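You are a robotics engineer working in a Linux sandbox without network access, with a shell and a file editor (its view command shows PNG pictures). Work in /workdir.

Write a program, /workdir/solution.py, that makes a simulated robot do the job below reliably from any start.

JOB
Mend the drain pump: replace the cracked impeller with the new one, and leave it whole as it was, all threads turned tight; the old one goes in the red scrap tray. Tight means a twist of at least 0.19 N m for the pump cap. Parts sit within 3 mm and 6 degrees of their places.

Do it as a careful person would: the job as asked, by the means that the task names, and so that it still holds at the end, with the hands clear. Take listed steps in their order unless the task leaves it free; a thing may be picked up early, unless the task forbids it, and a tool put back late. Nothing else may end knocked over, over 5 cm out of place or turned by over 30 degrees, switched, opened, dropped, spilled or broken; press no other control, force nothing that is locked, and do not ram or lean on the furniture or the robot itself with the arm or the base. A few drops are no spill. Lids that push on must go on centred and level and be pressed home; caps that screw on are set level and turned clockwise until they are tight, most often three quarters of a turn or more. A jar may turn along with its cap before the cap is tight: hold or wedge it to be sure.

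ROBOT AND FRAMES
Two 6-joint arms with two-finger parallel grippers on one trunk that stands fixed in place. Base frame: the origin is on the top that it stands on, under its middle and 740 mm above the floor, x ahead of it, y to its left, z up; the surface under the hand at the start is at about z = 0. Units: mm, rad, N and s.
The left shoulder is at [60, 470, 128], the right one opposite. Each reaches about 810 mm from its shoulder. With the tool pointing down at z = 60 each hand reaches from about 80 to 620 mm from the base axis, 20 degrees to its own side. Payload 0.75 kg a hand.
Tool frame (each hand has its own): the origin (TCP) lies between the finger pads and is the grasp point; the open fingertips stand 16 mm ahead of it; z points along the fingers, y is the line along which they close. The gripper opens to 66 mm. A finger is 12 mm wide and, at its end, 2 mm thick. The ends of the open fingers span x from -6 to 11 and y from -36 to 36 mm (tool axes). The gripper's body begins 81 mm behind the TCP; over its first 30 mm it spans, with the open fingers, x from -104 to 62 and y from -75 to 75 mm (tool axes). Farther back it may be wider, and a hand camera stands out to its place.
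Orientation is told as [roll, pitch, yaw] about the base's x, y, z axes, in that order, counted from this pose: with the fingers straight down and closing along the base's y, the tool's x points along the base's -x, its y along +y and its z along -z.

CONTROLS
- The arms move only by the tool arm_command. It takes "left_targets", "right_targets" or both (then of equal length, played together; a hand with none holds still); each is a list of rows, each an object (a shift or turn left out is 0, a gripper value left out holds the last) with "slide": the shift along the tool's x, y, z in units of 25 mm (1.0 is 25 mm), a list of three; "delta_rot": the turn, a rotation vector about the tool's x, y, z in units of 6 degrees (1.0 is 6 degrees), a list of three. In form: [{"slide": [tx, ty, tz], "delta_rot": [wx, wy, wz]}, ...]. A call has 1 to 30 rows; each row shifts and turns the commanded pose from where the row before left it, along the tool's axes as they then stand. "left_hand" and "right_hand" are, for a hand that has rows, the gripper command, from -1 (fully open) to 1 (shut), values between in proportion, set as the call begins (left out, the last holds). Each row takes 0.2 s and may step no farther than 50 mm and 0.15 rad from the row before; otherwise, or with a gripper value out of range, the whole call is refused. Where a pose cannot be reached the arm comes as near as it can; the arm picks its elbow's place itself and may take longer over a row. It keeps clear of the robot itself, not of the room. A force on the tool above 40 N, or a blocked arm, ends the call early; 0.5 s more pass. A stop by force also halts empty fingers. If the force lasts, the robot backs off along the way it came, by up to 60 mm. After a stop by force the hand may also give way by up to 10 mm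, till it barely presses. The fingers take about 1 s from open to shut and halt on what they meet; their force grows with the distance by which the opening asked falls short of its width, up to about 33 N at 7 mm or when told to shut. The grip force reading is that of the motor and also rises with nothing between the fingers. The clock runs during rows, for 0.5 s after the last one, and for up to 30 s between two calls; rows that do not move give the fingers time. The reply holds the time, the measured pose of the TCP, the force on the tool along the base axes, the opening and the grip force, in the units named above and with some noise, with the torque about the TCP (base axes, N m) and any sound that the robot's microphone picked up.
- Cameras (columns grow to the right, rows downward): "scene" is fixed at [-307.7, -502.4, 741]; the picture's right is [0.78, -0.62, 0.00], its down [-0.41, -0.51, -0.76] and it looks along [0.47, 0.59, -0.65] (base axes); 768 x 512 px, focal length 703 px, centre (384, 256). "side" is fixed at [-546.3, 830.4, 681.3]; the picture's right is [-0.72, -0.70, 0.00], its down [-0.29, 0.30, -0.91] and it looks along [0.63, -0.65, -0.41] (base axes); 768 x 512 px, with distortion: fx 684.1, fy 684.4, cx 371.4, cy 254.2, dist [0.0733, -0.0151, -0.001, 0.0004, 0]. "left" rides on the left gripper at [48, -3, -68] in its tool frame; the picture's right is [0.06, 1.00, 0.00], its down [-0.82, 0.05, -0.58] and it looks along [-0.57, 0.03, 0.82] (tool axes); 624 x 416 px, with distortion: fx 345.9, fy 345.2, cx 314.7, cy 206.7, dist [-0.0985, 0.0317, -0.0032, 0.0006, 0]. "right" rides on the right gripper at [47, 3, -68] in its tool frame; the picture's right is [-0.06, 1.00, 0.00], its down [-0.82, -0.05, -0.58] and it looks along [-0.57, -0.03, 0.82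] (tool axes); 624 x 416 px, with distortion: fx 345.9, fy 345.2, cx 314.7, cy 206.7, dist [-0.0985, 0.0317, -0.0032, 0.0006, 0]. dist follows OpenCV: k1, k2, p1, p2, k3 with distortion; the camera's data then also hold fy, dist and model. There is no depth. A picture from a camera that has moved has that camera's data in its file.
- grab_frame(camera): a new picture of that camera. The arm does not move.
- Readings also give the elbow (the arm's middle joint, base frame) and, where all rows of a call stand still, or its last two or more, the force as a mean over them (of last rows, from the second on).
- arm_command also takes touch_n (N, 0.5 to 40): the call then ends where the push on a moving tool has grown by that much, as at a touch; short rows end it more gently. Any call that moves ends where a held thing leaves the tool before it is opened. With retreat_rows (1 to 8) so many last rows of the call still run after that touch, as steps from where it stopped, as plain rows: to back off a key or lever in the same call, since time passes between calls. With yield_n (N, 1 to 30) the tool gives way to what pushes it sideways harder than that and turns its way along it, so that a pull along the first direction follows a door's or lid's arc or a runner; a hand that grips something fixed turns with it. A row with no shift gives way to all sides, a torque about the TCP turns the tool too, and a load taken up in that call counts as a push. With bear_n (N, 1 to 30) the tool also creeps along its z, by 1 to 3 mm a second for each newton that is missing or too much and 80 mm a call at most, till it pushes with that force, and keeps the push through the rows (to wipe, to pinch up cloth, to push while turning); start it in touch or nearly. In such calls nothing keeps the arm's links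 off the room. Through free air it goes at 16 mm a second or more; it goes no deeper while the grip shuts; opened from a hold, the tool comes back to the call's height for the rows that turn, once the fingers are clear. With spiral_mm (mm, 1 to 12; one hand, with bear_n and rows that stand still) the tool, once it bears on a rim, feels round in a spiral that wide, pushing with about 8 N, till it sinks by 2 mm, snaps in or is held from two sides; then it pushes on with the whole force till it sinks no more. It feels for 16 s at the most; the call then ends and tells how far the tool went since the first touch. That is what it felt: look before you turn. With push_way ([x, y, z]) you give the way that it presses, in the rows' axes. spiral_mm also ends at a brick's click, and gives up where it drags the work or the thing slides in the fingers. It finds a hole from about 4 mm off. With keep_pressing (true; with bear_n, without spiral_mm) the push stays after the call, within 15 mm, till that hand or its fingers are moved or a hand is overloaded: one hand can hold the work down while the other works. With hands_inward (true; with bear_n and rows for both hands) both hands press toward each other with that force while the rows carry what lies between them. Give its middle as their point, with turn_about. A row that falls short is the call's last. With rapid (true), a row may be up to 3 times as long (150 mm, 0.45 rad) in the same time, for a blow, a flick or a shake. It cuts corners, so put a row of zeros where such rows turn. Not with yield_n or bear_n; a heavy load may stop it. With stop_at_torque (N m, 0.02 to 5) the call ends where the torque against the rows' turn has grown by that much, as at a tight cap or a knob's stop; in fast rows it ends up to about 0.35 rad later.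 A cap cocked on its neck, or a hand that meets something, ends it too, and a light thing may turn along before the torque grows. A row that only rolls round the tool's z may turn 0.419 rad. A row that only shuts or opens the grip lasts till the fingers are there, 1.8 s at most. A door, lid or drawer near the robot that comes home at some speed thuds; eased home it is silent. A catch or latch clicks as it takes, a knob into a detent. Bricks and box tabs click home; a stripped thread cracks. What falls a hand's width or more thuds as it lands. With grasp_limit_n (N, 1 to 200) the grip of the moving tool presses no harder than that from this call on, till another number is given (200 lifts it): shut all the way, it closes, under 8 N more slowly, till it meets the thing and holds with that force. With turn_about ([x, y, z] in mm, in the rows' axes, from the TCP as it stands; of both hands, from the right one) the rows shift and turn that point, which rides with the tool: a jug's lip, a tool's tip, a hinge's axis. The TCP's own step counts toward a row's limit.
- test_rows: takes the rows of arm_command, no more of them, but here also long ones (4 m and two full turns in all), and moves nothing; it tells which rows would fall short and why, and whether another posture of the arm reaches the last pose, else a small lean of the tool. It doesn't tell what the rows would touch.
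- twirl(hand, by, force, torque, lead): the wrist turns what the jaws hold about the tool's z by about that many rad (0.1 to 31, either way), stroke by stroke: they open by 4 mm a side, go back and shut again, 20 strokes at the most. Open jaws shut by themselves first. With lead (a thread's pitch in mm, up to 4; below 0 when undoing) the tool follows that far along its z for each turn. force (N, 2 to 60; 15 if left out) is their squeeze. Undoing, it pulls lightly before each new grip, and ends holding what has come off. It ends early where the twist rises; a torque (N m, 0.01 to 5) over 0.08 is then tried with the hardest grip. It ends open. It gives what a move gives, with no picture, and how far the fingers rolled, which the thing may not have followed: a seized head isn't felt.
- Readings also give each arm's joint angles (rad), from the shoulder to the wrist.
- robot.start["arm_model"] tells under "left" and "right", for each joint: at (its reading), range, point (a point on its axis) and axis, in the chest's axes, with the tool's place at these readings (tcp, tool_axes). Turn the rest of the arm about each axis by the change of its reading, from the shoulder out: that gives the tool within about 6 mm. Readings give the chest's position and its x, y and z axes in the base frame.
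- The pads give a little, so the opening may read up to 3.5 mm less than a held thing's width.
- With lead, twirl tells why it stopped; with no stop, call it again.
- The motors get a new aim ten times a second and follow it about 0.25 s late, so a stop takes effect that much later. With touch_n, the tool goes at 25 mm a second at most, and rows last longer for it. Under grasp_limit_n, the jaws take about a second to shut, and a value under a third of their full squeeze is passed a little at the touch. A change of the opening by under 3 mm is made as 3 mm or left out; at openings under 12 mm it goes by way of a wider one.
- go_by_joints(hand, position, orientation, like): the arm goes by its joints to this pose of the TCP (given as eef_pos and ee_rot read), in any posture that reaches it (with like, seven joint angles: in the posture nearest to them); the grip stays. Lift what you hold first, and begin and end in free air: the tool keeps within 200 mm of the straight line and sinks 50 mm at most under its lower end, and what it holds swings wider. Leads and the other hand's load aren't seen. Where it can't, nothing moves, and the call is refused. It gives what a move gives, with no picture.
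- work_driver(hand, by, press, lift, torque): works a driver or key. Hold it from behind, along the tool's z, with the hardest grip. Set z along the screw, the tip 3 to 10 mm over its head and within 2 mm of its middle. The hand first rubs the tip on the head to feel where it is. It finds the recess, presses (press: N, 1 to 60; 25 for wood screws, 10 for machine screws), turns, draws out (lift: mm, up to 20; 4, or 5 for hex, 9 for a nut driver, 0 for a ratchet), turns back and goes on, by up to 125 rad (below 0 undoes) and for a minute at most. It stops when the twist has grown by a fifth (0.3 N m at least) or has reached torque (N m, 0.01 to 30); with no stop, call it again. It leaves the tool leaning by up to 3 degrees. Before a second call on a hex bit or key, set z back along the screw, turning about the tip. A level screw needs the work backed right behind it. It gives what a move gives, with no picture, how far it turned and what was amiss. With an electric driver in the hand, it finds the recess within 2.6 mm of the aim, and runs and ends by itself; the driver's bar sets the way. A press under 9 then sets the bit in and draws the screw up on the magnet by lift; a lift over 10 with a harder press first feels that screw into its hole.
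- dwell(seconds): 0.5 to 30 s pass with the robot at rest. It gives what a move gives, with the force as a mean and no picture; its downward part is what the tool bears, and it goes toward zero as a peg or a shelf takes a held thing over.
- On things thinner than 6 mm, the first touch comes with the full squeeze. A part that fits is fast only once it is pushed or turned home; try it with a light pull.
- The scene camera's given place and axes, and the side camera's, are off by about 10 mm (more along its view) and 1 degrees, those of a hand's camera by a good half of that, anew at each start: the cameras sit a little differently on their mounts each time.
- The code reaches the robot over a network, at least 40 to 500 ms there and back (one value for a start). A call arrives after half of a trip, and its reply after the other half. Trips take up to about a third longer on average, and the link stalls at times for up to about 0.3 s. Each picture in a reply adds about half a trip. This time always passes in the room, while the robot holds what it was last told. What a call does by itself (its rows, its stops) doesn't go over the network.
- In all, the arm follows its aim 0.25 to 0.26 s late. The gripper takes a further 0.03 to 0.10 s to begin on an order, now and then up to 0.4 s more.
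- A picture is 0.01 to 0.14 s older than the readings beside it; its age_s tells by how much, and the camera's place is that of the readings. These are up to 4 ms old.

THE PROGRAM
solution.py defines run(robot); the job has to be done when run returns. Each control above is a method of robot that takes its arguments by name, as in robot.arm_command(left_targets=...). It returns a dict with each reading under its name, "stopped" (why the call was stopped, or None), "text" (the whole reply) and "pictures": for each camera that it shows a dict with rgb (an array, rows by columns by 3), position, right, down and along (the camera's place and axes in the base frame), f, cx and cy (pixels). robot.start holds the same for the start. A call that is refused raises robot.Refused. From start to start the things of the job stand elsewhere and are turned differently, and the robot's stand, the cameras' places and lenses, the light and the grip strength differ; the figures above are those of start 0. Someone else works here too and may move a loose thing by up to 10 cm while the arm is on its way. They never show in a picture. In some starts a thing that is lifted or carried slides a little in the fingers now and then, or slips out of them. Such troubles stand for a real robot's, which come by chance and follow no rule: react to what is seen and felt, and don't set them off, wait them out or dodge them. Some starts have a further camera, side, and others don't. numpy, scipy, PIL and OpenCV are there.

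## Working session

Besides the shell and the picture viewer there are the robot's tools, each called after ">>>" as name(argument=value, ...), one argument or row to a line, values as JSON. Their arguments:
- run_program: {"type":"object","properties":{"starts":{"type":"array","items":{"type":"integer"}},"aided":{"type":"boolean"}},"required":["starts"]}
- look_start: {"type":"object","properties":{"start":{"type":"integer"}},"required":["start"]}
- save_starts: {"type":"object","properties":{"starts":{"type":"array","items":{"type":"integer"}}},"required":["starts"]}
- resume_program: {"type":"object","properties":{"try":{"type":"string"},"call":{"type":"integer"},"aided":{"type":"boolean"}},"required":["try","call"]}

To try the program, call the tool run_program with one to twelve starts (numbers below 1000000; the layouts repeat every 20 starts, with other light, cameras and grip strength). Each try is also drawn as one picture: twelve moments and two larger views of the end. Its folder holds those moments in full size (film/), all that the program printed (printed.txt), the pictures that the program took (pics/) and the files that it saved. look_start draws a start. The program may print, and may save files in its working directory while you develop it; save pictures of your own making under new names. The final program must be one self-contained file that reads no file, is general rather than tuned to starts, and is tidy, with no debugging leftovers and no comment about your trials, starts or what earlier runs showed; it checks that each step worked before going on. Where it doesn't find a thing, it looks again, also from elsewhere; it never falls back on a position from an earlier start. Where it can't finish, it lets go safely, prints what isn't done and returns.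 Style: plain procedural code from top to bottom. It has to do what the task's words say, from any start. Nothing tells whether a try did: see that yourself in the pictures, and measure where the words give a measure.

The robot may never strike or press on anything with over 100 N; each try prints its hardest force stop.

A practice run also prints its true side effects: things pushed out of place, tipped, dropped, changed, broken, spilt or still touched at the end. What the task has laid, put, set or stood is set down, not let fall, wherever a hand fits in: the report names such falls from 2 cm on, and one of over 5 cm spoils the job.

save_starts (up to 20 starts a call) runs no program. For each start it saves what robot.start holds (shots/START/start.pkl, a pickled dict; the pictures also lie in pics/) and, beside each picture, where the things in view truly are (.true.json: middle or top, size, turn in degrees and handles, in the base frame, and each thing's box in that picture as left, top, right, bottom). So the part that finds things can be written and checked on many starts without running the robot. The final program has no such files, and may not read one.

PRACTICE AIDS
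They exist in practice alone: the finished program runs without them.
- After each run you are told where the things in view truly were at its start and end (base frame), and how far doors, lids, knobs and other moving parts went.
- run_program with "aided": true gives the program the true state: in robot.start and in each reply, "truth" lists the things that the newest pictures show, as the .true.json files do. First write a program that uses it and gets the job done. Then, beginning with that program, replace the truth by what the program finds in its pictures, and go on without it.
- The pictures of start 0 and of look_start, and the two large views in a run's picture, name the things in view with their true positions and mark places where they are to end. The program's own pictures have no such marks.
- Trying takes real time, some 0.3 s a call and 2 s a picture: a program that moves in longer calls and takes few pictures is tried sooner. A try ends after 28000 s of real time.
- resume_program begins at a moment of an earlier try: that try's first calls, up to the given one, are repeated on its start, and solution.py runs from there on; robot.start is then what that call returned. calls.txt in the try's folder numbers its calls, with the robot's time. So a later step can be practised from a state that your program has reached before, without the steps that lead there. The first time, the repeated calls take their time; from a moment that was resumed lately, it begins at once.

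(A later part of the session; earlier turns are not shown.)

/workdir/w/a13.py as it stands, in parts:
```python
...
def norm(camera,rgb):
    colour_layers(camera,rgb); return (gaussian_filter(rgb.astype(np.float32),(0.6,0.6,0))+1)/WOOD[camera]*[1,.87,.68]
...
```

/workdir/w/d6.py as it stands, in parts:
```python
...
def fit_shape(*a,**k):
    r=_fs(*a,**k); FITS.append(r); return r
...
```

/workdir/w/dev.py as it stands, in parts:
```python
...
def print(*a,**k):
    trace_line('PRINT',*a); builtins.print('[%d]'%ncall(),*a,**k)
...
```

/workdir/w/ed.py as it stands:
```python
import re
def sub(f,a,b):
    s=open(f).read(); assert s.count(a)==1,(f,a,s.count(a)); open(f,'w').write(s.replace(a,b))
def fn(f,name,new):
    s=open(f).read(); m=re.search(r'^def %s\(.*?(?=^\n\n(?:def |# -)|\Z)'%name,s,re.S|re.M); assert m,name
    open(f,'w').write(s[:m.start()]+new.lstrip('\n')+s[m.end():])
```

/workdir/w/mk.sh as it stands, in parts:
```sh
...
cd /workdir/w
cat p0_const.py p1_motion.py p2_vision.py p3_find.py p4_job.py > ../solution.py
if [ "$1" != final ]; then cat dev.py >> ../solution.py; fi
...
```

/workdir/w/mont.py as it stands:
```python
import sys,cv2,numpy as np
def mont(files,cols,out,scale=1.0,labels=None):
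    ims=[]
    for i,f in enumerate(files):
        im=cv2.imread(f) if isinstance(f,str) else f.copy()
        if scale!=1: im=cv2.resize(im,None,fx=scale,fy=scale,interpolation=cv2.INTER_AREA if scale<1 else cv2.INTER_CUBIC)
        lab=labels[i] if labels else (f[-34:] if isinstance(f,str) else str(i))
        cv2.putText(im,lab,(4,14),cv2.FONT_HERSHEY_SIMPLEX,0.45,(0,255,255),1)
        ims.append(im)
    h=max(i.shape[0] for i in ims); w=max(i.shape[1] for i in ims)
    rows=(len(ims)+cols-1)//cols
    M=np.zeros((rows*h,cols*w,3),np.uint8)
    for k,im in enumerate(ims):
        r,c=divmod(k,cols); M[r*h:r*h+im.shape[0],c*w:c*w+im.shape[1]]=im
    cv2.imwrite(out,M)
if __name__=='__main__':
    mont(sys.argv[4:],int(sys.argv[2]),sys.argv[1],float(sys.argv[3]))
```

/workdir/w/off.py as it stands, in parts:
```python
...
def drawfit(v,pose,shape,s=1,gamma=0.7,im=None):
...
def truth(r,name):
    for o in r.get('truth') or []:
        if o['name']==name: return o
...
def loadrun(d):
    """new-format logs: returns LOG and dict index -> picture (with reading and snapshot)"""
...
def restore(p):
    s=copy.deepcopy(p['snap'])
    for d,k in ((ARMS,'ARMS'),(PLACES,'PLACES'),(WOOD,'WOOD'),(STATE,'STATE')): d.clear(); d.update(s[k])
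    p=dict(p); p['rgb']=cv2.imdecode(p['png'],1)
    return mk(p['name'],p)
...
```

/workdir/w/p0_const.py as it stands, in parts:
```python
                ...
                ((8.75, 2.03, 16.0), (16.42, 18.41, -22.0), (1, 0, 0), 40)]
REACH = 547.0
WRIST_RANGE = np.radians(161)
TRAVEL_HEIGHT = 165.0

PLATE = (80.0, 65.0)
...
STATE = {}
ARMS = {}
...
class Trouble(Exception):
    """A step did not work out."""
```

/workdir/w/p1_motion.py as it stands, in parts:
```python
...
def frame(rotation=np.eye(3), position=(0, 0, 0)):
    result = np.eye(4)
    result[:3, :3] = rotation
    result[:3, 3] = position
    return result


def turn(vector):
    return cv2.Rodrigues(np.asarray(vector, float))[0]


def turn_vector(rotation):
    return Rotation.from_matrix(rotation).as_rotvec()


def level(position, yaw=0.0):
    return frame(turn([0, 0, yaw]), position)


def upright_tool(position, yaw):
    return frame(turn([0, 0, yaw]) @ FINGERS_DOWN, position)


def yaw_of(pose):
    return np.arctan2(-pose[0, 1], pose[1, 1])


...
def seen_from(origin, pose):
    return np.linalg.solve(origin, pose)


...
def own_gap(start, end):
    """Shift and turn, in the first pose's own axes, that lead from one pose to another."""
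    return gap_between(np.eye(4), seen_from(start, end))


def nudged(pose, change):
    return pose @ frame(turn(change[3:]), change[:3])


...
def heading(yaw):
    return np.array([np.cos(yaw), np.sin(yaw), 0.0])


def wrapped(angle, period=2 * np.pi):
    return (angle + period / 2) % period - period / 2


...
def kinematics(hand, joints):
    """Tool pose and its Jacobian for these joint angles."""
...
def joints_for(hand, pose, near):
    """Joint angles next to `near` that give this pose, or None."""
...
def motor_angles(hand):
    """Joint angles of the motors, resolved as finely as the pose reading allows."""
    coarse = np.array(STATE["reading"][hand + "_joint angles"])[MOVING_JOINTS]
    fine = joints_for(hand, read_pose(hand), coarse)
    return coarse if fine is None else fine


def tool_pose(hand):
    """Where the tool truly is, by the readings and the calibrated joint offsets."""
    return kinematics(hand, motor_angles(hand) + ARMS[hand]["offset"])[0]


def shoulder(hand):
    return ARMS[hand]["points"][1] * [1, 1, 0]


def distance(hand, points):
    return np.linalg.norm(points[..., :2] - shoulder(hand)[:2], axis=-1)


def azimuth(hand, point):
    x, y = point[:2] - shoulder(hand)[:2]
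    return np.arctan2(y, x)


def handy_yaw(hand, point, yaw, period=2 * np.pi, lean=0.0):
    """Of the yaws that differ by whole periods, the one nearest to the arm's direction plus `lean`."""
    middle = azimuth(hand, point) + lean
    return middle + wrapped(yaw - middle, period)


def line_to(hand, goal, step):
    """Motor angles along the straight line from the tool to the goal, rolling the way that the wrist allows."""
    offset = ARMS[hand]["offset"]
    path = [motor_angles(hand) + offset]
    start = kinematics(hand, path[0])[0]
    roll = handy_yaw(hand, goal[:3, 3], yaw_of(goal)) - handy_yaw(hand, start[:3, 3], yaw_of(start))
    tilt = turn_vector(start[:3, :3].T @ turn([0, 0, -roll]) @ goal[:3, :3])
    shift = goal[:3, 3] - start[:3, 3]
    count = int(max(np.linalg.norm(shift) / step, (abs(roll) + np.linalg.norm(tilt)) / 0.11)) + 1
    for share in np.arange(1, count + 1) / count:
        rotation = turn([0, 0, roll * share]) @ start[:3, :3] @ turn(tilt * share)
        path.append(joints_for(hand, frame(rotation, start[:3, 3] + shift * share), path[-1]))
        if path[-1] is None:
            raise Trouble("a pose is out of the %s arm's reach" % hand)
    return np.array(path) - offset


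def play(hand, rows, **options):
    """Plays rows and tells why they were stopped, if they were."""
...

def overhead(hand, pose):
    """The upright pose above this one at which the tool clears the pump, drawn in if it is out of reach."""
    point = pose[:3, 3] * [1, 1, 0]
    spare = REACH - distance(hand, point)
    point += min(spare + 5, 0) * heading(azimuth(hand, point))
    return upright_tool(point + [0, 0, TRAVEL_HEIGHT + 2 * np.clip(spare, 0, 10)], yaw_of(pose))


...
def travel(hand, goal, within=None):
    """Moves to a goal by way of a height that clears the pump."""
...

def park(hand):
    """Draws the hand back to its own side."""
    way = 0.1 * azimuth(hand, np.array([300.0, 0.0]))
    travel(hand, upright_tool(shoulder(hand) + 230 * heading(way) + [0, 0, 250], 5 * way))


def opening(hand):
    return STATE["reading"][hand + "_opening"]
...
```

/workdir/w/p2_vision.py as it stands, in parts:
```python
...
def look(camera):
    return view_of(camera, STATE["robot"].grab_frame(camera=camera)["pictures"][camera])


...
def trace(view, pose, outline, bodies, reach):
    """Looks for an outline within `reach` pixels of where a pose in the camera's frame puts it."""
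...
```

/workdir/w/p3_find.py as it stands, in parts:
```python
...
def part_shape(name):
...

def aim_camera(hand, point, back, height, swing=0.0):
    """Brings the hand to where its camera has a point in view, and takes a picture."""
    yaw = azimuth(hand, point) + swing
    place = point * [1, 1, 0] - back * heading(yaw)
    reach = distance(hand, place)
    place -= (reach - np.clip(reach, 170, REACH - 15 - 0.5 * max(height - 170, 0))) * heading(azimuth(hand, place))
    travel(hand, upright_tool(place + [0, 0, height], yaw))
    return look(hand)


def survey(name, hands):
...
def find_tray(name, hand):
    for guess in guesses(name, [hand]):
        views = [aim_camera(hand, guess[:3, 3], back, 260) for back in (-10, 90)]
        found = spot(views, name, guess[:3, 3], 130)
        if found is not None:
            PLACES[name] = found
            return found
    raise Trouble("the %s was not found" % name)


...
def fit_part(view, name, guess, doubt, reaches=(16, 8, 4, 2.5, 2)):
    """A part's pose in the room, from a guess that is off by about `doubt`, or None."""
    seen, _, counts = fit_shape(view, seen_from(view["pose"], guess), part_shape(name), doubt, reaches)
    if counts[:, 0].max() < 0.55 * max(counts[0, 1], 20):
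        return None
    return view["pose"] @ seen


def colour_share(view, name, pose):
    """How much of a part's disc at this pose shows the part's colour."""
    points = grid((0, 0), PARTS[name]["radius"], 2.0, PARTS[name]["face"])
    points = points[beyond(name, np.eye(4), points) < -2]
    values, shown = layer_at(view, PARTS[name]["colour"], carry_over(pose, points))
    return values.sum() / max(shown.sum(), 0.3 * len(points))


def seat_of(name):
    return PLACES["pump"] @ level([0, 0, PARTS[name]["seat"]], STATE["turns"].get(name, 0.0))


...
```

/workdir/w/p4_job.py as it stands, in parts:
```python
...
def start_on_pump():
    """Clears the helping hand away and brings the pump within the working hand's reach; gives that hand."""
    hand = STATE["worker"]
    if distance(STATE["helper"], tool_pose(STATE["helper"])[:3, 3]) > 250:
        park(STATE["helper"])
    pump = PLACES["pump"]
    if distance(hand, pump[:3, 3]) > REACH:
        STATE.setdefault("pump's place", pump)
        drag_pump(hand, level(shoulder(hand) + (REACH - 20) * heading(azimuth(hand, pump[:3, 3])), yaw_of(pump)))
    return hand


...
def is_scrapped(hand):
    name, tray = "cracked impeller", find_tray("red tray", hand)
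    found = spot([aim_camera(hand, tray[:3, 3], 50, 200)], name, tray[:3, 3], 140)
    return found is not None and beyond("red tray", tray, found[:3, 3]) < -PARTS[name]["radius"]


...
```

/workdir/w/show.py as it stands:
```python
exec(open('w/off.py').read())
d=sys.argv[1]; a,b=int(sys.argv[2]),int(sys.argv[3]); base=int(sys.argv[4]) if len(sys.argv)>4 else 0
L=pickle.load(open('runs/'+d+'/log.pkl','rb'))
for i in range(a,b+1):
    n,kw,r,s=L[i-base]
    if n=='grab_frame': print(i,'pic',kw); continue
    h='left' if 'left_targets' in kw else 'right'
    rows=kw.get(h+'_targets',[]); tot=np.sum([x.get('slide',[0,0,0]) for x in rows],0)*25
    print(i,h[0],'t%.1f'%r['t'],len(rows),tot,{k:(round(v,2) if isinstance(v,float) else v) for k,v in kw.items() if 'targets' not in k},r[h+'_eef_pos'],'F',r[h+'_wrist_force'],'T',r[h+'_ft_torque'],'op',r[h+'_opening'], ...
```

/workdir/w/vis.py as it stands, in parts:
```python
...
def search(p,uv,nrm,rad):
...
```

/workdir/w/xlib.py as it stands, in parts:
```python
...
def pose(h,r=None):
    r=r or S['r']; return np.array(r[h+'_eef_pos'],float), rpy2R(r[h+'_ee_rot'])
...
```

View /workdir/w/m1.png

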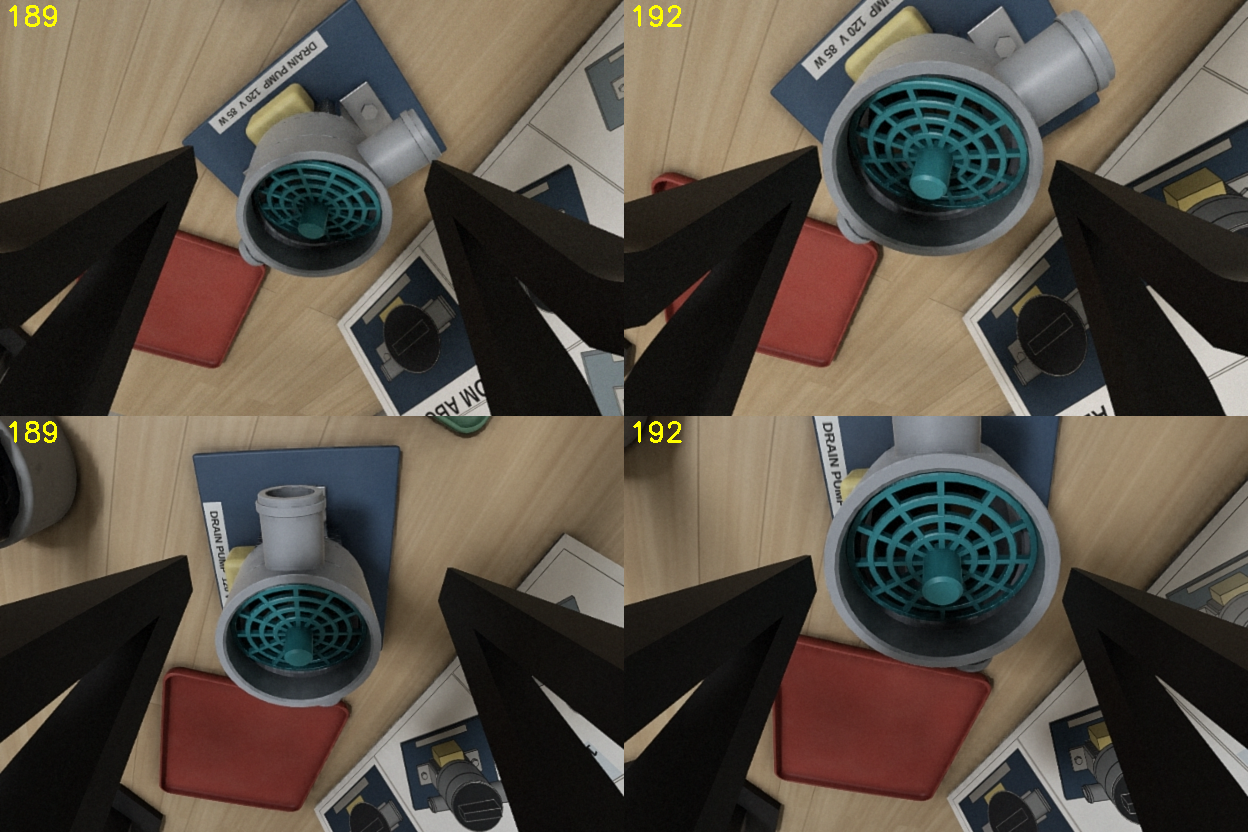

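```bash
cd /workdir; grep -E "\[(5[0-9][0-9]|6[0-9][0-9]) t=" runs/026_start20/trace.txt | grep -vE "find_pump|take_hold|find_cap" | cut -c1-200; python3 w/show.py 026_start20 514 523 | cut -c1-150; cat > w/d9.py <<'EOF'
exec(open('w/off.py').read())
L,P=loadrun('runs/026_start20')
ims=[]
for i in [k for k in P if 505<k<523][-2:]:
    v=restore(P[i]); h='left'; g=tool_pose(h)@ARMS[h]['hold']
    seen,_,c=fit_shape(v,seen_from(v['pose'],g),part_shape('cap'),[3,3,3,.02,.02,.001],(24,16,8,4,2.5,2)); print(i,c,own_gap(g,v['pose']@seen)*D,truth(L[i][2],'pump cap'))
    ims.append(drawfit(v,seen,part_shape('cap')))
cv2.imwrite('w/m1.png',np.hstack(ims))
EOF
python3 w/d9.py
```

```text
[500 t=754] > screw_cap_on[]
  [500 t=754] find_in_pump['left', 'cap'] Nonetrue(200 184 0 | -88 tilt 0)
  [508 t=763] find_outside['left', 'cap'] (203.7 187.1 0.5 | -86.0 tilt 0.0)true(200 184 0 | -88 tilt 0)
  [508 t=763] > pick_up['left', 'cap']
    [517 t=777] measure_hold['left'] tcp in part [-0.24 -0.07 37.09] tilt [-0.36  0.22] held(202.3 189.5 145.5 | -86.0 tilt 0.6)true(198 186 145 | -87 tilt 1)
  [517 t=777] > insert['left', 6.0]
    [521 t=786] fit_part['cap'] NONE
    [521 t=786] measure_hold['left'] RAISED Trouble('the cap does not sit right in the fingers')
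  [521 t=786] insert['left', 6.0] RAISED Trouble('the cap does not sit right in the fingers')
[521 t=786] screw_cap_on[] RAISED Trouble('the cap does not sit right in the fingers')
[522 t=788] > set_down['left']
  [526 t=800] press['left', 3.0] tool(206.1 187.1 46.4 | -63.2 tilt 0.4) F=[-0.7, 1.1, 3.7] T=[-0.19, -0.08, 0.02] op=12.9 held(206.3 186.8 9.3 | -63.3 tilt 0.1)
[528 t=805] > screw_cap_on[]
  [528 t=805] find_in_pump['left', 'cap'] Nonetrue(203 185 0 | -64 tilt 0)
  [536 t=814] find_outside['left', 'cap'] (206.5 187.9 0.5 | -62.5 tilt 0.0)true(203 185 0 | -64 tilt 0)
  [536 t=814] > pick_up['left', 'cap']
    [546 t=828] measure_hold['left'] tcp in part [-0.9  -0.03 35.88] tilt [0.04 0.06] held(207.2 187.0 149.8 | -62.1 tilt 0.2)true(203 184 149 | -63 tilt 0)
  [546 t=828] > insert['left', 6.0]
    [550 t=837] measure_hold['left'] tcp in part [-0.99 -0.01 35.78] tilt [-0.01  0.  ] held(261.0 46.7 120.3 | 96.3 tilt 0.3)true(256 43 119 | 95 tilt 0)
    [557 t=845] ease_down['left'] left 1.7 tool(260.2 44.9 142.9 | 95.9 tilt 0.1) F=[1.5, -3.5, 1.7] T=[0.1, 0.11, 0.02] op=12.9 held(260.1 45.9 107.2 | 95.9 tilt 0.1)
    [558 t=848] press['left', 6.0] tool(260.3 44.6 141.6 | 95.8 tilt 0.3) F=[1.9, -4.0, 10.0] T=[0.28, 0.18, 0.0] op=12.9 held(260.3 45.5 105.8 | 95.9 tilt 0.3)
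  [559 t=851] twist['left', -2.48]{'stop_at_torque': 0.3} False tool(259.1 46.9 140.4 | -45.4 tilt 0.2) F=[-3.1, 5.4, 5.5] T=[-0.15, 0.15, 0.04] op=12.9
  [564 t=857] find_in_pump['left', 'cap'] (260.8 46.4 104.7 | -44.8 tilt 0.0)true(255 42 104 | -46 tilt 0)
  [574 t=873] twist['left', -2.48, 0.2]{'stop_at_torque': 0.3} False tool(260.2 45.7 138.2 | 173.6 tilt 0.6) F=[1.0, -2.4, 6.1] T=[0.09, 0.14, 0.03] op=13.0
  [579 t=883] find_in_pump['left', 'cap'] (260.6 46.3 103.3 | 174.3 tilt 0.0)true(255 42 103 | 173 tilt 0)
  [586 t=897] twist['left', -2.48, 0.2]{'stop_at_torque': 0.3} False tool(259.7 45.5 135.8 | -147.7 tilt 0.3) F=[-0.4, 0.5, 4.6] T=[-0.16, 0.17, 0.06] op=12.9
  [591 t=905] find_in_pump['left', 'cap'] (260.9 46.3 101.8 | 32.0 tilt 0.0)true(255 42 102 | 31 tilt 0)
  [599 t=921] twist['left', -2.48, 0.2]{'stop_at_torque': 0.3} False tool(259.8 45.1 133.5 | -109.3 tilt 0.9) F=[0.4, -2.4, 14.6] T=[0.5, 0.24, 0.04] op=13.0
  [604 t=928] find_in_pump['left', 'cap'] (260.7 46.1 100.9 | -108.4 tilt 0.0)true(255 42 101 | -110 tilt 0)
  [612 t=946] twist['left', -2.48, 0.2]{'stop_at_torque': 0.3} False tool(260.5 44.6 134.5 | -69.6 tilt 0.4) F=[-3.7, 4.1, 3.1] T=[-0.17, -0.01, 0.05] op=12.9
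  [617 t=952] find_in_pump['left', 'cap'] (260.6 46.4 99.6 | 111.5 tilt 0.0)true(255 42 100 | 110 tilt 0)
  [625 t=968] twist['left', -2.48, 0.09]{'stop_at_torque': 0.3} False tool(259.3 46.0 134.9 | 150.2 tilt 0.1) F=[-0.4, 1.3, 10.3] T=[0.1, 0.3, 0.06] op=12.9
  [630 t=978] find_in_pump['left', 'cap'] (260.7 46.2 98.6 | -29.3 tilt 0.0)true(255 42 98 | -31 tilt 0)
  [637 t=992] twist['left', -2.48, 0.09]{'stop_at_torque': 0.3} True tool(259.7 46.7 133.3 | -79.3 tilt 1.5) F=[-0.7, 2.6, 0.7] T=[-0.13, 0.01, -0.17] op=13.0
  [642 t=998] find_in_pump['left', 'cap'] (260.8 46.1 98.3 | -78.6 tilt 0.0)true(255 42 98 | -80 tilt 0)
  [654 t=1013] twist['left', -2.48, 0.09]{'stop_at_torque': 0.3} True tool(260.2 46.1 136.7 | -84.6 tilt 0.2) F=[0.1, 2.2, -0.8] T=[-0.04, 0.06, -0.33] op=12.9
  [659 t=1019] find_in_pump['left', 'cap'] (260.8 46.2 98.5 | -84.4 tilt 0.0)true(255 42 98 | -86 tilt 0)
[659 t=1019] > tidy_up[]
514 l t771.5 2 [ 1.43  1.69 -6.18] {} [198.8, 183.9, 38.5] F [2.9, -5.4, -2.2] T [0.13, 0.07, -0.01] op 36.0 0.1 
515 l t772.8 1 [0 0 0] {'left_hand': 1.0} [198.7, 184.1, 38.6] F [2.3, -6.9, -0.7] T [0.17, 0.06, 0.01] op 13.0 33.2 
516 l t776.7 16 [  -4.31   -6.47 -148.81] {} [195.6, 186.5, 183.6] F [0.1, -0.6, -4.0] T [-0.19, -0.04, 0.0] op 13.0 33.6 
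517 pic {'camera': 'left'}
518 l t783.8 30 [-31.94 -92.35   4.92] {} [253.8, 42.7, 184.6] F [-3.8, 8.2, -2.8] T [0.08, 0.02, 0.05] op 12.9 32.9 
519 l t784.9 2 [-1.42 -1.88 25.35] {} [254.8, 41.1, 163.0] F [0.9, -1.9, 2.5] T [0.23, 0.01, -0.02] op 12.9 33.5 
520 l t786.0 2 [-1.88  0.66  1.62] {} [254.0, 42.8, 160.4] F [1.3, -1.0, 2.1] T [-0.02, -0.08, -0.08] op 12.9 32.7 
521 pic {'camera': 'left'}
522 l t787.8 4 [  0.01   2.94 -38.46] {} [253.7, 42.8, 186.4] F [-0.6, 1.7, -4.0] T [-0.23, 0.01, 0.03] op 12.9 33.2 
523 l t794.0 27 [  0.79 106.29   1.52] {} [196.5, 186.1, 188.0] F [3.5, -7.1, 1.0] T [0.15, -0.05, 0.01] op 12.9 33.0 
517 [[18 23]] [ 0.6  -0.07 -0.14 -0.14  0.04 -0.  ] {'name': 'pump cap', 'centre': [198.0, 186.0, 162.0], 'size': [84.0, 84.0, 34.0], 'yaw': -87.0, 'tilt': 1, 'foot_top_z': [145.0, 180.0], 'handles': [[198.0, 186.0, 170.0]]}
521 [[ 7 25]] [-0.11  0.31 -3.21  0.01  0.12 -0.  ] {'name': 'pump cap', 'centre': [255.0, 42.0, 131.0], 'size': [84.0, 84.0, 34.0], 'yaw': 96.0, 'tilt': 4, 'foot_top_z': [111.0, 151.0], 'handles': [[255.0, 42.0, 139.0]]}
```

View /workdir/w/m1.png

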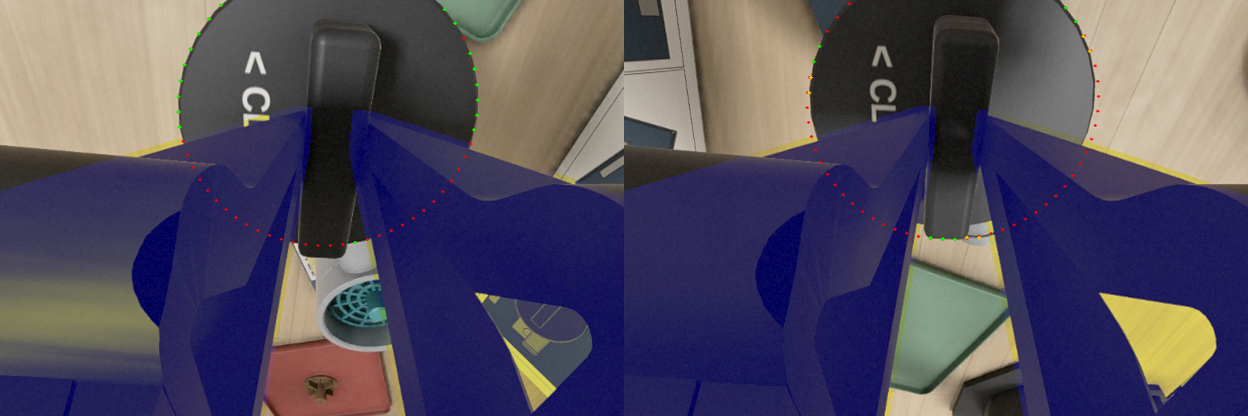

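```bash
cd /workdir/w; mkdir -p old/v3; cp p[0-4]_*.py dev.py old/v3/; python3 - <<'EOF'
from ed import *
sub('p0_const.py','''REACH = 547.0
''','''REACH = 547.0
# Nearer to its shoulder than this, a hand swings its elbow out behind; the right arm has a wall there.
NEAREST = {"left": 170.0, "right": 320.0}
''')
sub('p1_motion.py','''def handy_yaw(''','''def within_reach(hand, point, nearest, farthest):
    """The point, shifted along the arm's direction till its distance lies between these two."""
    reach = distance(hand, point)
    return point + (np.clip(reach, nearest, farthest) - reach) * heading(azimuth(hand, point))


def handy_yaw(''')
fn('p1_motion.py','line_to','''def line_to(hand, goal, step):
    """Motor angles along the line from the tool to the goal, rolling the way that the wrist allows."""
    offset = ARMS[hand]["offset"]
    path = [motor_angles(hand) + offset]
    start = kinematics(hand, path[0])[0]
    roll = handy_yaw(hand, goal[:3, 3], yaw_of(goal)) - handy_yaw(hand, start[:3, 3], yaw_of(start))
    tilt = turn_vector(start[:3, :3].T @ turn([0, 0, -roll]) @ goal[:3, :3])
    shift = goal[:3, 3] - start[:3, 3]
    nearest = min(NEAREST[hand], distance(hand, start[:3, 3]), distance(hand, goal[:3, 3]))
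    count = int(max(np.linalg.norm(shift) / step, (abs(roll) + np.linalg.norm(tilt)) / 0.11)) + 1
    for share in np.arange(1, count + 1) / count:
        rotation = turn([0, 0, roll * share]) @ start[:3, :3] @ turn(tilt * share)
        point = within_reach(hand, start[:3, 3] + shift * share, nearest, np.inf)
        path.append(joints_for(hand, frame(rotation, point), path[-1]))
        if path[-1] is None:
            raise Trouble("a pose is out of the %s arm's reach" % hand)
    return np.array(path) - offset
''')
fn('p1_motion.py','overhead','''def overhead(hand, pose):
    """The upright pose above this one at which the tool clears the pump, drawn in if it is out of reach."""
    point = within_reach(hand, pose[:3, 3] * [1, 1, 0], 0, REACH + 5)
    spare = np.clip(REACH - distance(hand, point), 0, 10)
    return upright_tool(point + [0, 0, TRAVEL_HEIGHT + 2 * spare], yaw_of(pose))
''')
fn('p1_motion.py','park','''def park(hand):
    """Draws the hand back to its own side."""
    way = 0.1 * azimuth(hand, np.array([300.0, 0.0]))
    place = shoulder(hand) + max(NEAREST[hand], 230) * heading(way) + [0, 0, 250]
    if np.linalg.norm(tool_pose(hand)[:3, 3] - place) > 30:
        travel(hand, upright_tool(place, 5 * way))
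''')
fn('p3_find.py','aim_camera','''def aim_camera(hand, point, back, height, swing=0.0):
    """Brings the hand to where its camera has a point in view, from the side if it is near, and takes a picture."""
    if abs(swing) < 1 and distance(hand, point) - back < NEAREST[hand] - 20:
        swing += np.pi / 2
    yaw = azimuth(hand, point) + swing
    farthest = REACH - 15 - 0.5 * max(height - 170, 0)
    place = within_reach(hand, point * [1, 1, 0] - back * heading(yaw), NEAREST[hand], farthest)
    travel(hand, upright_tool(place + [0, 0, height], yaw))
    return look(hand)
''')
sub('p3_find.py','''views = [aim_camera(hand, guess[:3, 3], back, 260) for back in (-10, 90)]''','''views = [aim_camera(hand, guess[:3, 3], 60, 260, swing) for swing in (-1.5, 1.5)]''')
fn('p3_find.py','fit_part','''def fit_part(view, name, guesses, doubt, reaches=(16, 8, 4, 2.5, 2)):
    """A part's pose in the room, from the best of some guesses that are off by about `doubt`, or None."""
    best, found = 0.55, None
    for guess in guesses:
        seen, _, counts = fit_shape(view, seen_from(view["pose"], guess), part_shape(name), doubt, reaches)
        share = counts[:, 0].max() / max(counts[0, 1], 20) + 0.001 * counts[:, 0].sum()
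        if share > best:
            best, found = share, view["pose"] @ seen
    return found
''')
sub('p4_job.py','''    if distance(STATE["helper"], tool_pose(STATE["helper"])[:3, 3]) > 250:
        park(STATE["helper"])
''','''    park(STATE["helper"])
''')
EOF
cd ..; cat > w/d10.py <<'EOF'
exec(open('w/off.py').read())
import time
ims=[]
for run in ('026_start21','026_start29'):
  L,P=loadrun('runs/'+run)
  for i in (189,192):
    v=restore(P[i]); name='strainer'; seat=seat_of(name); t=time.time()
    res=[]
    for k in range(8):
        g=nudged(seat,np.r_[0,0,5,0.33*heading(k*np.pi/4)])
        seen,_,c=fit_shape(v,seen_from(v['pose'],g),part_shape(name),[4,4,5,.15,.15,.001],(16,8,4,2.5,2))
        p=v['pose']@seen; res.append((c[:,0].sum(),seen)); print(run,i,k,c.tolist(),own_gap(seat,p)*D,'tilt %.1f'%np.degrees(np.arccos(p[2,2])),'%.2f'%colour_share(v,name,p))
    print(time.time()-t, truth(L[i][2],'coin strainer'))
    ims.append(drawfit(v,max(res,key=lambda x:x[0])[1],part_shape(name)))
cv2.imwrite('w/m1.png',np.vstack([np.hstack(ims[:2]),np.hstack(ims[2:])]))
EOF
python3 w/d10.py
```

```text
026_start21 189 0 [[18, 60], [17, 60], [6, 60]] [ 0.77  1.55  3.14 17.39 -5.51 -0.92] tilt 18.2 0.94
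026_start21 189 1 [[8, 60], [12, 60], [18, 60]] [ 0.73  2.26  6.18 11.83 11.94  0.01] tilt 16.8 0.77
026_start21 189 2 [[4, 60], [14, 60], [21, 60]] [-0.26  0.4   3.74  4.41 13.2  -0.73] tilt 13.9 0.75
026_start21 189 3 [[4, 60], [20, 60], [18, 60]] [ 0.52 -0.77  3.7  -8.68  4.35  0.51] tilt 9.7 0.74
026_start21 189 4 [[5, 60], [18, 60], [22, 60]] [  0.54  -0.78   4.   -13.37  -2.17   0.36] tilt 13.5 0.74
026_start21 189 5 [[7, 60], [17, 60], [15, 60]] [  2.29  -0.05   3.68  -9.41 -12.54   0.37] tilt 15.7 0.82
026_start21 189 6 [[41, 60], [36, 60], [22, 60]] [  3.5    1.58   6.99   8.55 -20.18   1.42] tilt 21.9 0.97
026_start21 189 7 [[25, 60], [27, 60], [12, 60]] [  1.61  -0.2    6.23   8.79 -13.48  -0.55] tilt 16.1 0.94
0.18601202964782715 {'name': 'coin strainer', 'centre': [309.0, 20.0, 103.0], 'size': [70.0, 70.0, 18.0], 'yaw': -106.0, 'tilt': 23, 'foot_top_z': [77.0, 130.0]}
026_start21 192 0 [[21, 60], [18, 60], [15, 60]] [  0.92   1.13   6.78  10.93 -10.24  -1.7 ] tilt 15.0 0.87
026_start21 192 1 [[13, 60], [12, 60], [14, 60]] [-2.84  1.3   5.27 12.78  5.39 -0.87] tilt 13.9 0.78
026_start21 192 2 [[8, 60], [7, 60], [16, 60]] [-1.79 -1.95  5.3   1.    9.98 -0.17] tilt 10.0 0.73
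026_start21 192 3 [[5, 60], [6, 60], [10, 60]] [ -1.74  -1.97   5.75 -11.49   9.03   0.29] tilt 14.6 0.71
026_start21 192 4 [[9, 60], [10, 60], [20, 60]] [-0.22 -1.57  6.94 -7.27 -6.24  1.04] tilt 9.6 0.76
026_start21 192 5 [[22, 60], [24, 60], [17, 60]] [  1.67  -1.3    5.53  -0.43 -16.     1.83] tilt 16.0 0.85
026_start21 192 6 [[45, 60], [37, 60], [37, 60]] [  3.08   2.01   7.69   8.54 -20.3    1.42] tilt 22.0 0.91
026_start21 192 7 [[48, 60], [38, 60], [30, 60]] [  3.06   1.98   7.53   9.04 -19.98  -1.29] tilt 21.9 0.92
0.20605015754699707 {'name': 'coin strainer', 'centre': [309.0, 20.0, 103.0], 'size': [70.0, 70.0, 18.0], 'yaw': -106.0, 'tilt': 23, 'foot_top_z': [77.0, 130.0]}
026_start29 189 0 [[4, 60], [18, 60], [10, 60]] [ 1.64  0.13  4.75 11.48  0.53  0.09] tilt 11.5 0.81
026_start29 189 1 [[4, 60], [21, 60], [17, 60]] [-0.02 -0.04  6.21  8.77 12.59  0.45] tilt 15.3 0.73
026_start29 189 2 [[6, 60], [19, 60], [20, 60]] [-0.56 -0.02  5.47  0.43 15.87 -0.07] tilt 15.9 0.72
026_start29 189 3 [[5, 60], [17, 60], [16, 60]] [ -0.07  -0.15   6.8  -10.49  13.26  -0.33] tilt 16.9 0.72
026_start29 189 4 [[6, 60], [15, 60], [12, 60]] [  1.01  -0.68   4.52 -13.35  -0.28   0.05] tilt 13.4 0.83
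026_start29 189 5 [[14, 60], [28, 60], [15, 60]] [  1.47  -0.45   7.26  -6.94 -10.46   0.41] tilt 12.5 0.91
026_start29 189 6 [[33, 60], [35, 60], [32, 60]] [  2.96   0.07   6.6   -0.97 -15.78  -0.16] tilt 15.8 0.95
026_start29 189 7 [[19, 60], [25, 60], [13, 60]] [  1.79   0.2    8.21   5.45 -11.99  -0.77] tilt 13.2 0.91
0.26458191871643066 {'name': 'coin strainer', 'centre': [215.0, -2.0, 103.0], 'size': [70.0, 70.0, 18.0], 'yaw': -68.0, 'tilt': 16, 'foot_top_z': [84.0, 122.0]}
026_start29 192 0 [[7, 60], [22, 60], [16, 60]] [ 0.84  0.59  5.97  8.71 -6.86 -1.14] tilt 11.1 0.85
026_start29 192 1 [[5, 60], [14, 60], [24, 60]] [-0.39 -0.59  5.22  4.49  0.96 -0.42] tilt 4.6 0.80
026_start29 192 2 [[8, 60], [14, 60], [21, 60]] [-1.14 -0.62  4.06 -1.27  4.02  0.21] tilt 4.2 0.78
026_start29 192 3 [[8, 60], [13, 60], [22, 60]] [-0.47 -0.69  4.99 -4.9   0.89  0.47] tilt 5.0 0.80
026_start29 192 4 [[8, 60], [18, 60], [21, 60]] [ 0.5  -1.68  6.19 -9.61 -3.67  0.61] tilt 10.3 0.82
026_start29 192 5 [[33, 60], [50, 60], [41, 60]] [  2.93  -0.47   7.11  -1.54 -15.52   1.65] tilt 15.6 0.88
026_start29 192 6 [[32, 60], [48, 60], [39, 60]] [  2.95  -0.47   7.14  -1.13 -15.56  -0.19] tilt 15.6 0.88
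026_start29 192 7 [[34, 60], [51, 60], [41, 60]] [  2.92  -0.49   7.09  -0.74 -15.52  -1.91] tilt 15.5 0.88
0.2017822265625 {'name': 'coin strainer', 'centre': [215.0, -2.0, 103.0], 'size': [70.0, 70.0, 18.0], 'yaw': -68.0, 'tilt': 16, 'foot_top_z': [84.0, 122.0]}
```

View /workdir/w/m1.png

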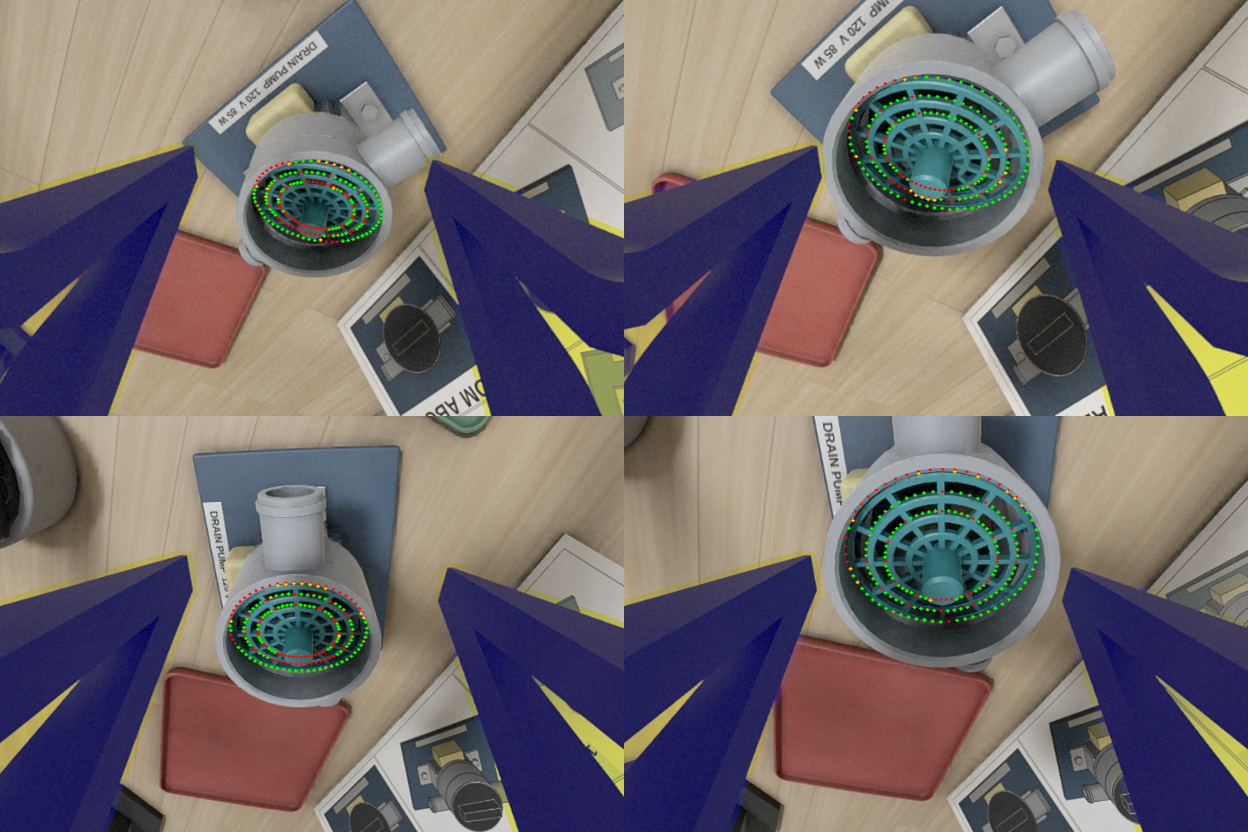

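```bash
cd /workdir; cat > w/d11.py <<'EOF'
exec(open('w/off.py').read())
import glob,re
for d in sorted(glob.glob('runs/02[016]_*')):
    L,P=loadrun(d); tr=open(d+'/trace.txt').read()
    on=[];off=[];out=[];teal_on=[];teal_off=[];yerr=[]
    for m in re.finditer(r"\[(\d+) t=\d+\] (find_in_pump|find_outside)\['left', 'cap'\] (None|\()",tr):
        i=int(m[1])
        if i not in P: continue
        v=restore(P[i])
        if m[2]=='find_outside':
            mm=re.search(r"\[%d t=\d+\] find_outside\['left', 'cap'\] \((\S+) (\S+) (\S+)"%i,tr); out.append(colour_share(v,'cap',level([float(x) for x in mm.groups()])))
        elif m[3]=='(':
            mm=re.search(r"\[%d t=\d+\] find_in_pump\['left', 'cap'\] \((\S+) (\S+) (\S+) \| (\S+) .*true\(.* \| (\S+)"%i,tr); g=[float(x) for x in mm.groups()]
            on.append(colour_share(v,'cap',level(g[:3]))); teal_on.append(colour_share(v,'strainer',seat_of('strainer'))); yerr.append(np.degrees(wrapped(np.radians(g[3]-g[4]))))
    for m in re.finditer(r"\[(\d+) t=\d+\] find_in_pump\['left', 'strainer'\] \(",tr):
        i=int(m[1]); v=restore(P[i]); off.append(colour_share(v,'cap',seat_of('cap'))); teal_off.append(colour_share(v,'strainer',seat_of('strainer')))
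    f=lambda a:'%.2f-%.2f'%(min(a),max(a)) if a else '-'
    print(d,'on',f(on),'teal',f(teal_on),'| off',f(off),'teal',f(teal_off),'| outside',f(out),'yaw err',f(yerr),flush=True)
EOF
python3 w/d11.py
```

```text
runs/020_start10 on 0.94-0.98 teal 0.00-0.00 | off 0.21-0.22 teal 0.73-0.76 | outside 0.94-0.95 yaw err -0.50-1.20
runs/020_start12 on 0.96-1.00 teal 0.00-0.00 | off 0.18-0.20 teal 0.72-0.73 | outside 0.96-0.96 yaw err -0.50-1.70
runs/020_start17 on 0.96-0.99 teal 0.00-0.00 | off 0.20-0.22 teal 0.70-0.71 | outside 0.97-0.97 yaw err -0.40-1.60
runs/020_start6 on 0.95-1.00 teal 0.00-0.00 | off 0.19-0.21 teal 0.76-0.78 | outside 0.95-0.96 yaw err -2.80--0.30
runs/020_start8 on 0.95-1.00 teal 0.00-0.00 | off 0.25-0.25 teal 0.70-0.74 | outside 0.96-0.96 yaw err 0.20-2.00
runs/020_start9 on 0.95-0.98 teal 0.00-0.00 | off 0.24-0.26 teal 0.70-0.72 | outside 0.96-0.96 yaw err -1.00-1.10
runs/021_start11 on 0.95-1.00 teal 0.00-0.00 | off 0.13-0.15 teal 0.75-0.77 | outside 0.97-0.97 yaw err 0.40-2.00
runs/021_start13 on 0.95-1.00 teal 0.00-0.00 | off 0.24-0.24 teal 0.73-0.75 | outside 0.96-0.96 yaw err -0.30-1.20
runs/021_start14 on 0.93-0.97 teal 0.00-0.00 | off 0.13-0.14 teal 0.77-0.78 | outside 0.93-0.94 yaw err 0.30-1.90
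runs/021_start16 on 0.95-0.99 teal 0.00-0.00 | off 0.20-0.22 teal 0.75-0.76 | outside 0.96-0.96 yaw err -4.50-0.90
runs/021_start18 on 0.94-0.98 teal 0.00-0.00 | off 0.19-0.20 teal 0.75-0.78 | outside 0.97-0.97 yaw err 0.60-2.80
runs/021_start19 on 0.95-0.99 teal 0.00-0.00 | off 0.17-0.18 teal 0.74-0.77 | outside 0.96-0.96 yaw err -1.00-1.40
runs/021_start35 on 0.95-1.00 teal 0.00-0.00 | off 0.20-0.21 teal 0.74-0.76 | outside 0.94-0.94 yaw err -0.70-1.10
runs/021_start37 on 0.95-0.99 teal 0.00-0.00 | off 0.21-0.23 teal 0.73-0.73 | outside 0.96-0.96 yaw err -0.40-1.40
runs/026_start12 on 0.96-0.99 teal 0.00-0.00 | off 0.19-0.20 teal 0.73-0.74 | outside 0.96-0.96 yaw err -0.60-2.00
runs/026_start20 on 0.95-0.99 teal 0.00-0.00 | off 0.22-0.23 teal 0.71-0.74 | outside 0.95-0.96 yaw err 1.00-2.30
runs/026_start21 on 0.95-0.99 teal 0.00-0.00 | off 0.21-0.21 teal 0.74-0.74 | outside - yaw err -0.10-1.70
runs/026_start23 on 0.94-0.99 teal 0.00-0.00 | off 0.21-0.23 teal 0.74-0.76 | outside 0.95-0.95 yaw err -0.40-2.10
runs/026_start26 on 0.95-1.00 teal 0.00-0.00 | off 0.20-0.22 teal 0.73-0.77 | outside 0.96-0.96 yaw err -38.70-88.00
runs/026_start29 on 0.95-0.98 teal 0.00-0.00 | off 0.20-0.20 teal 0.75-0.75 | outside - yaw err -1.60-0.20
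```

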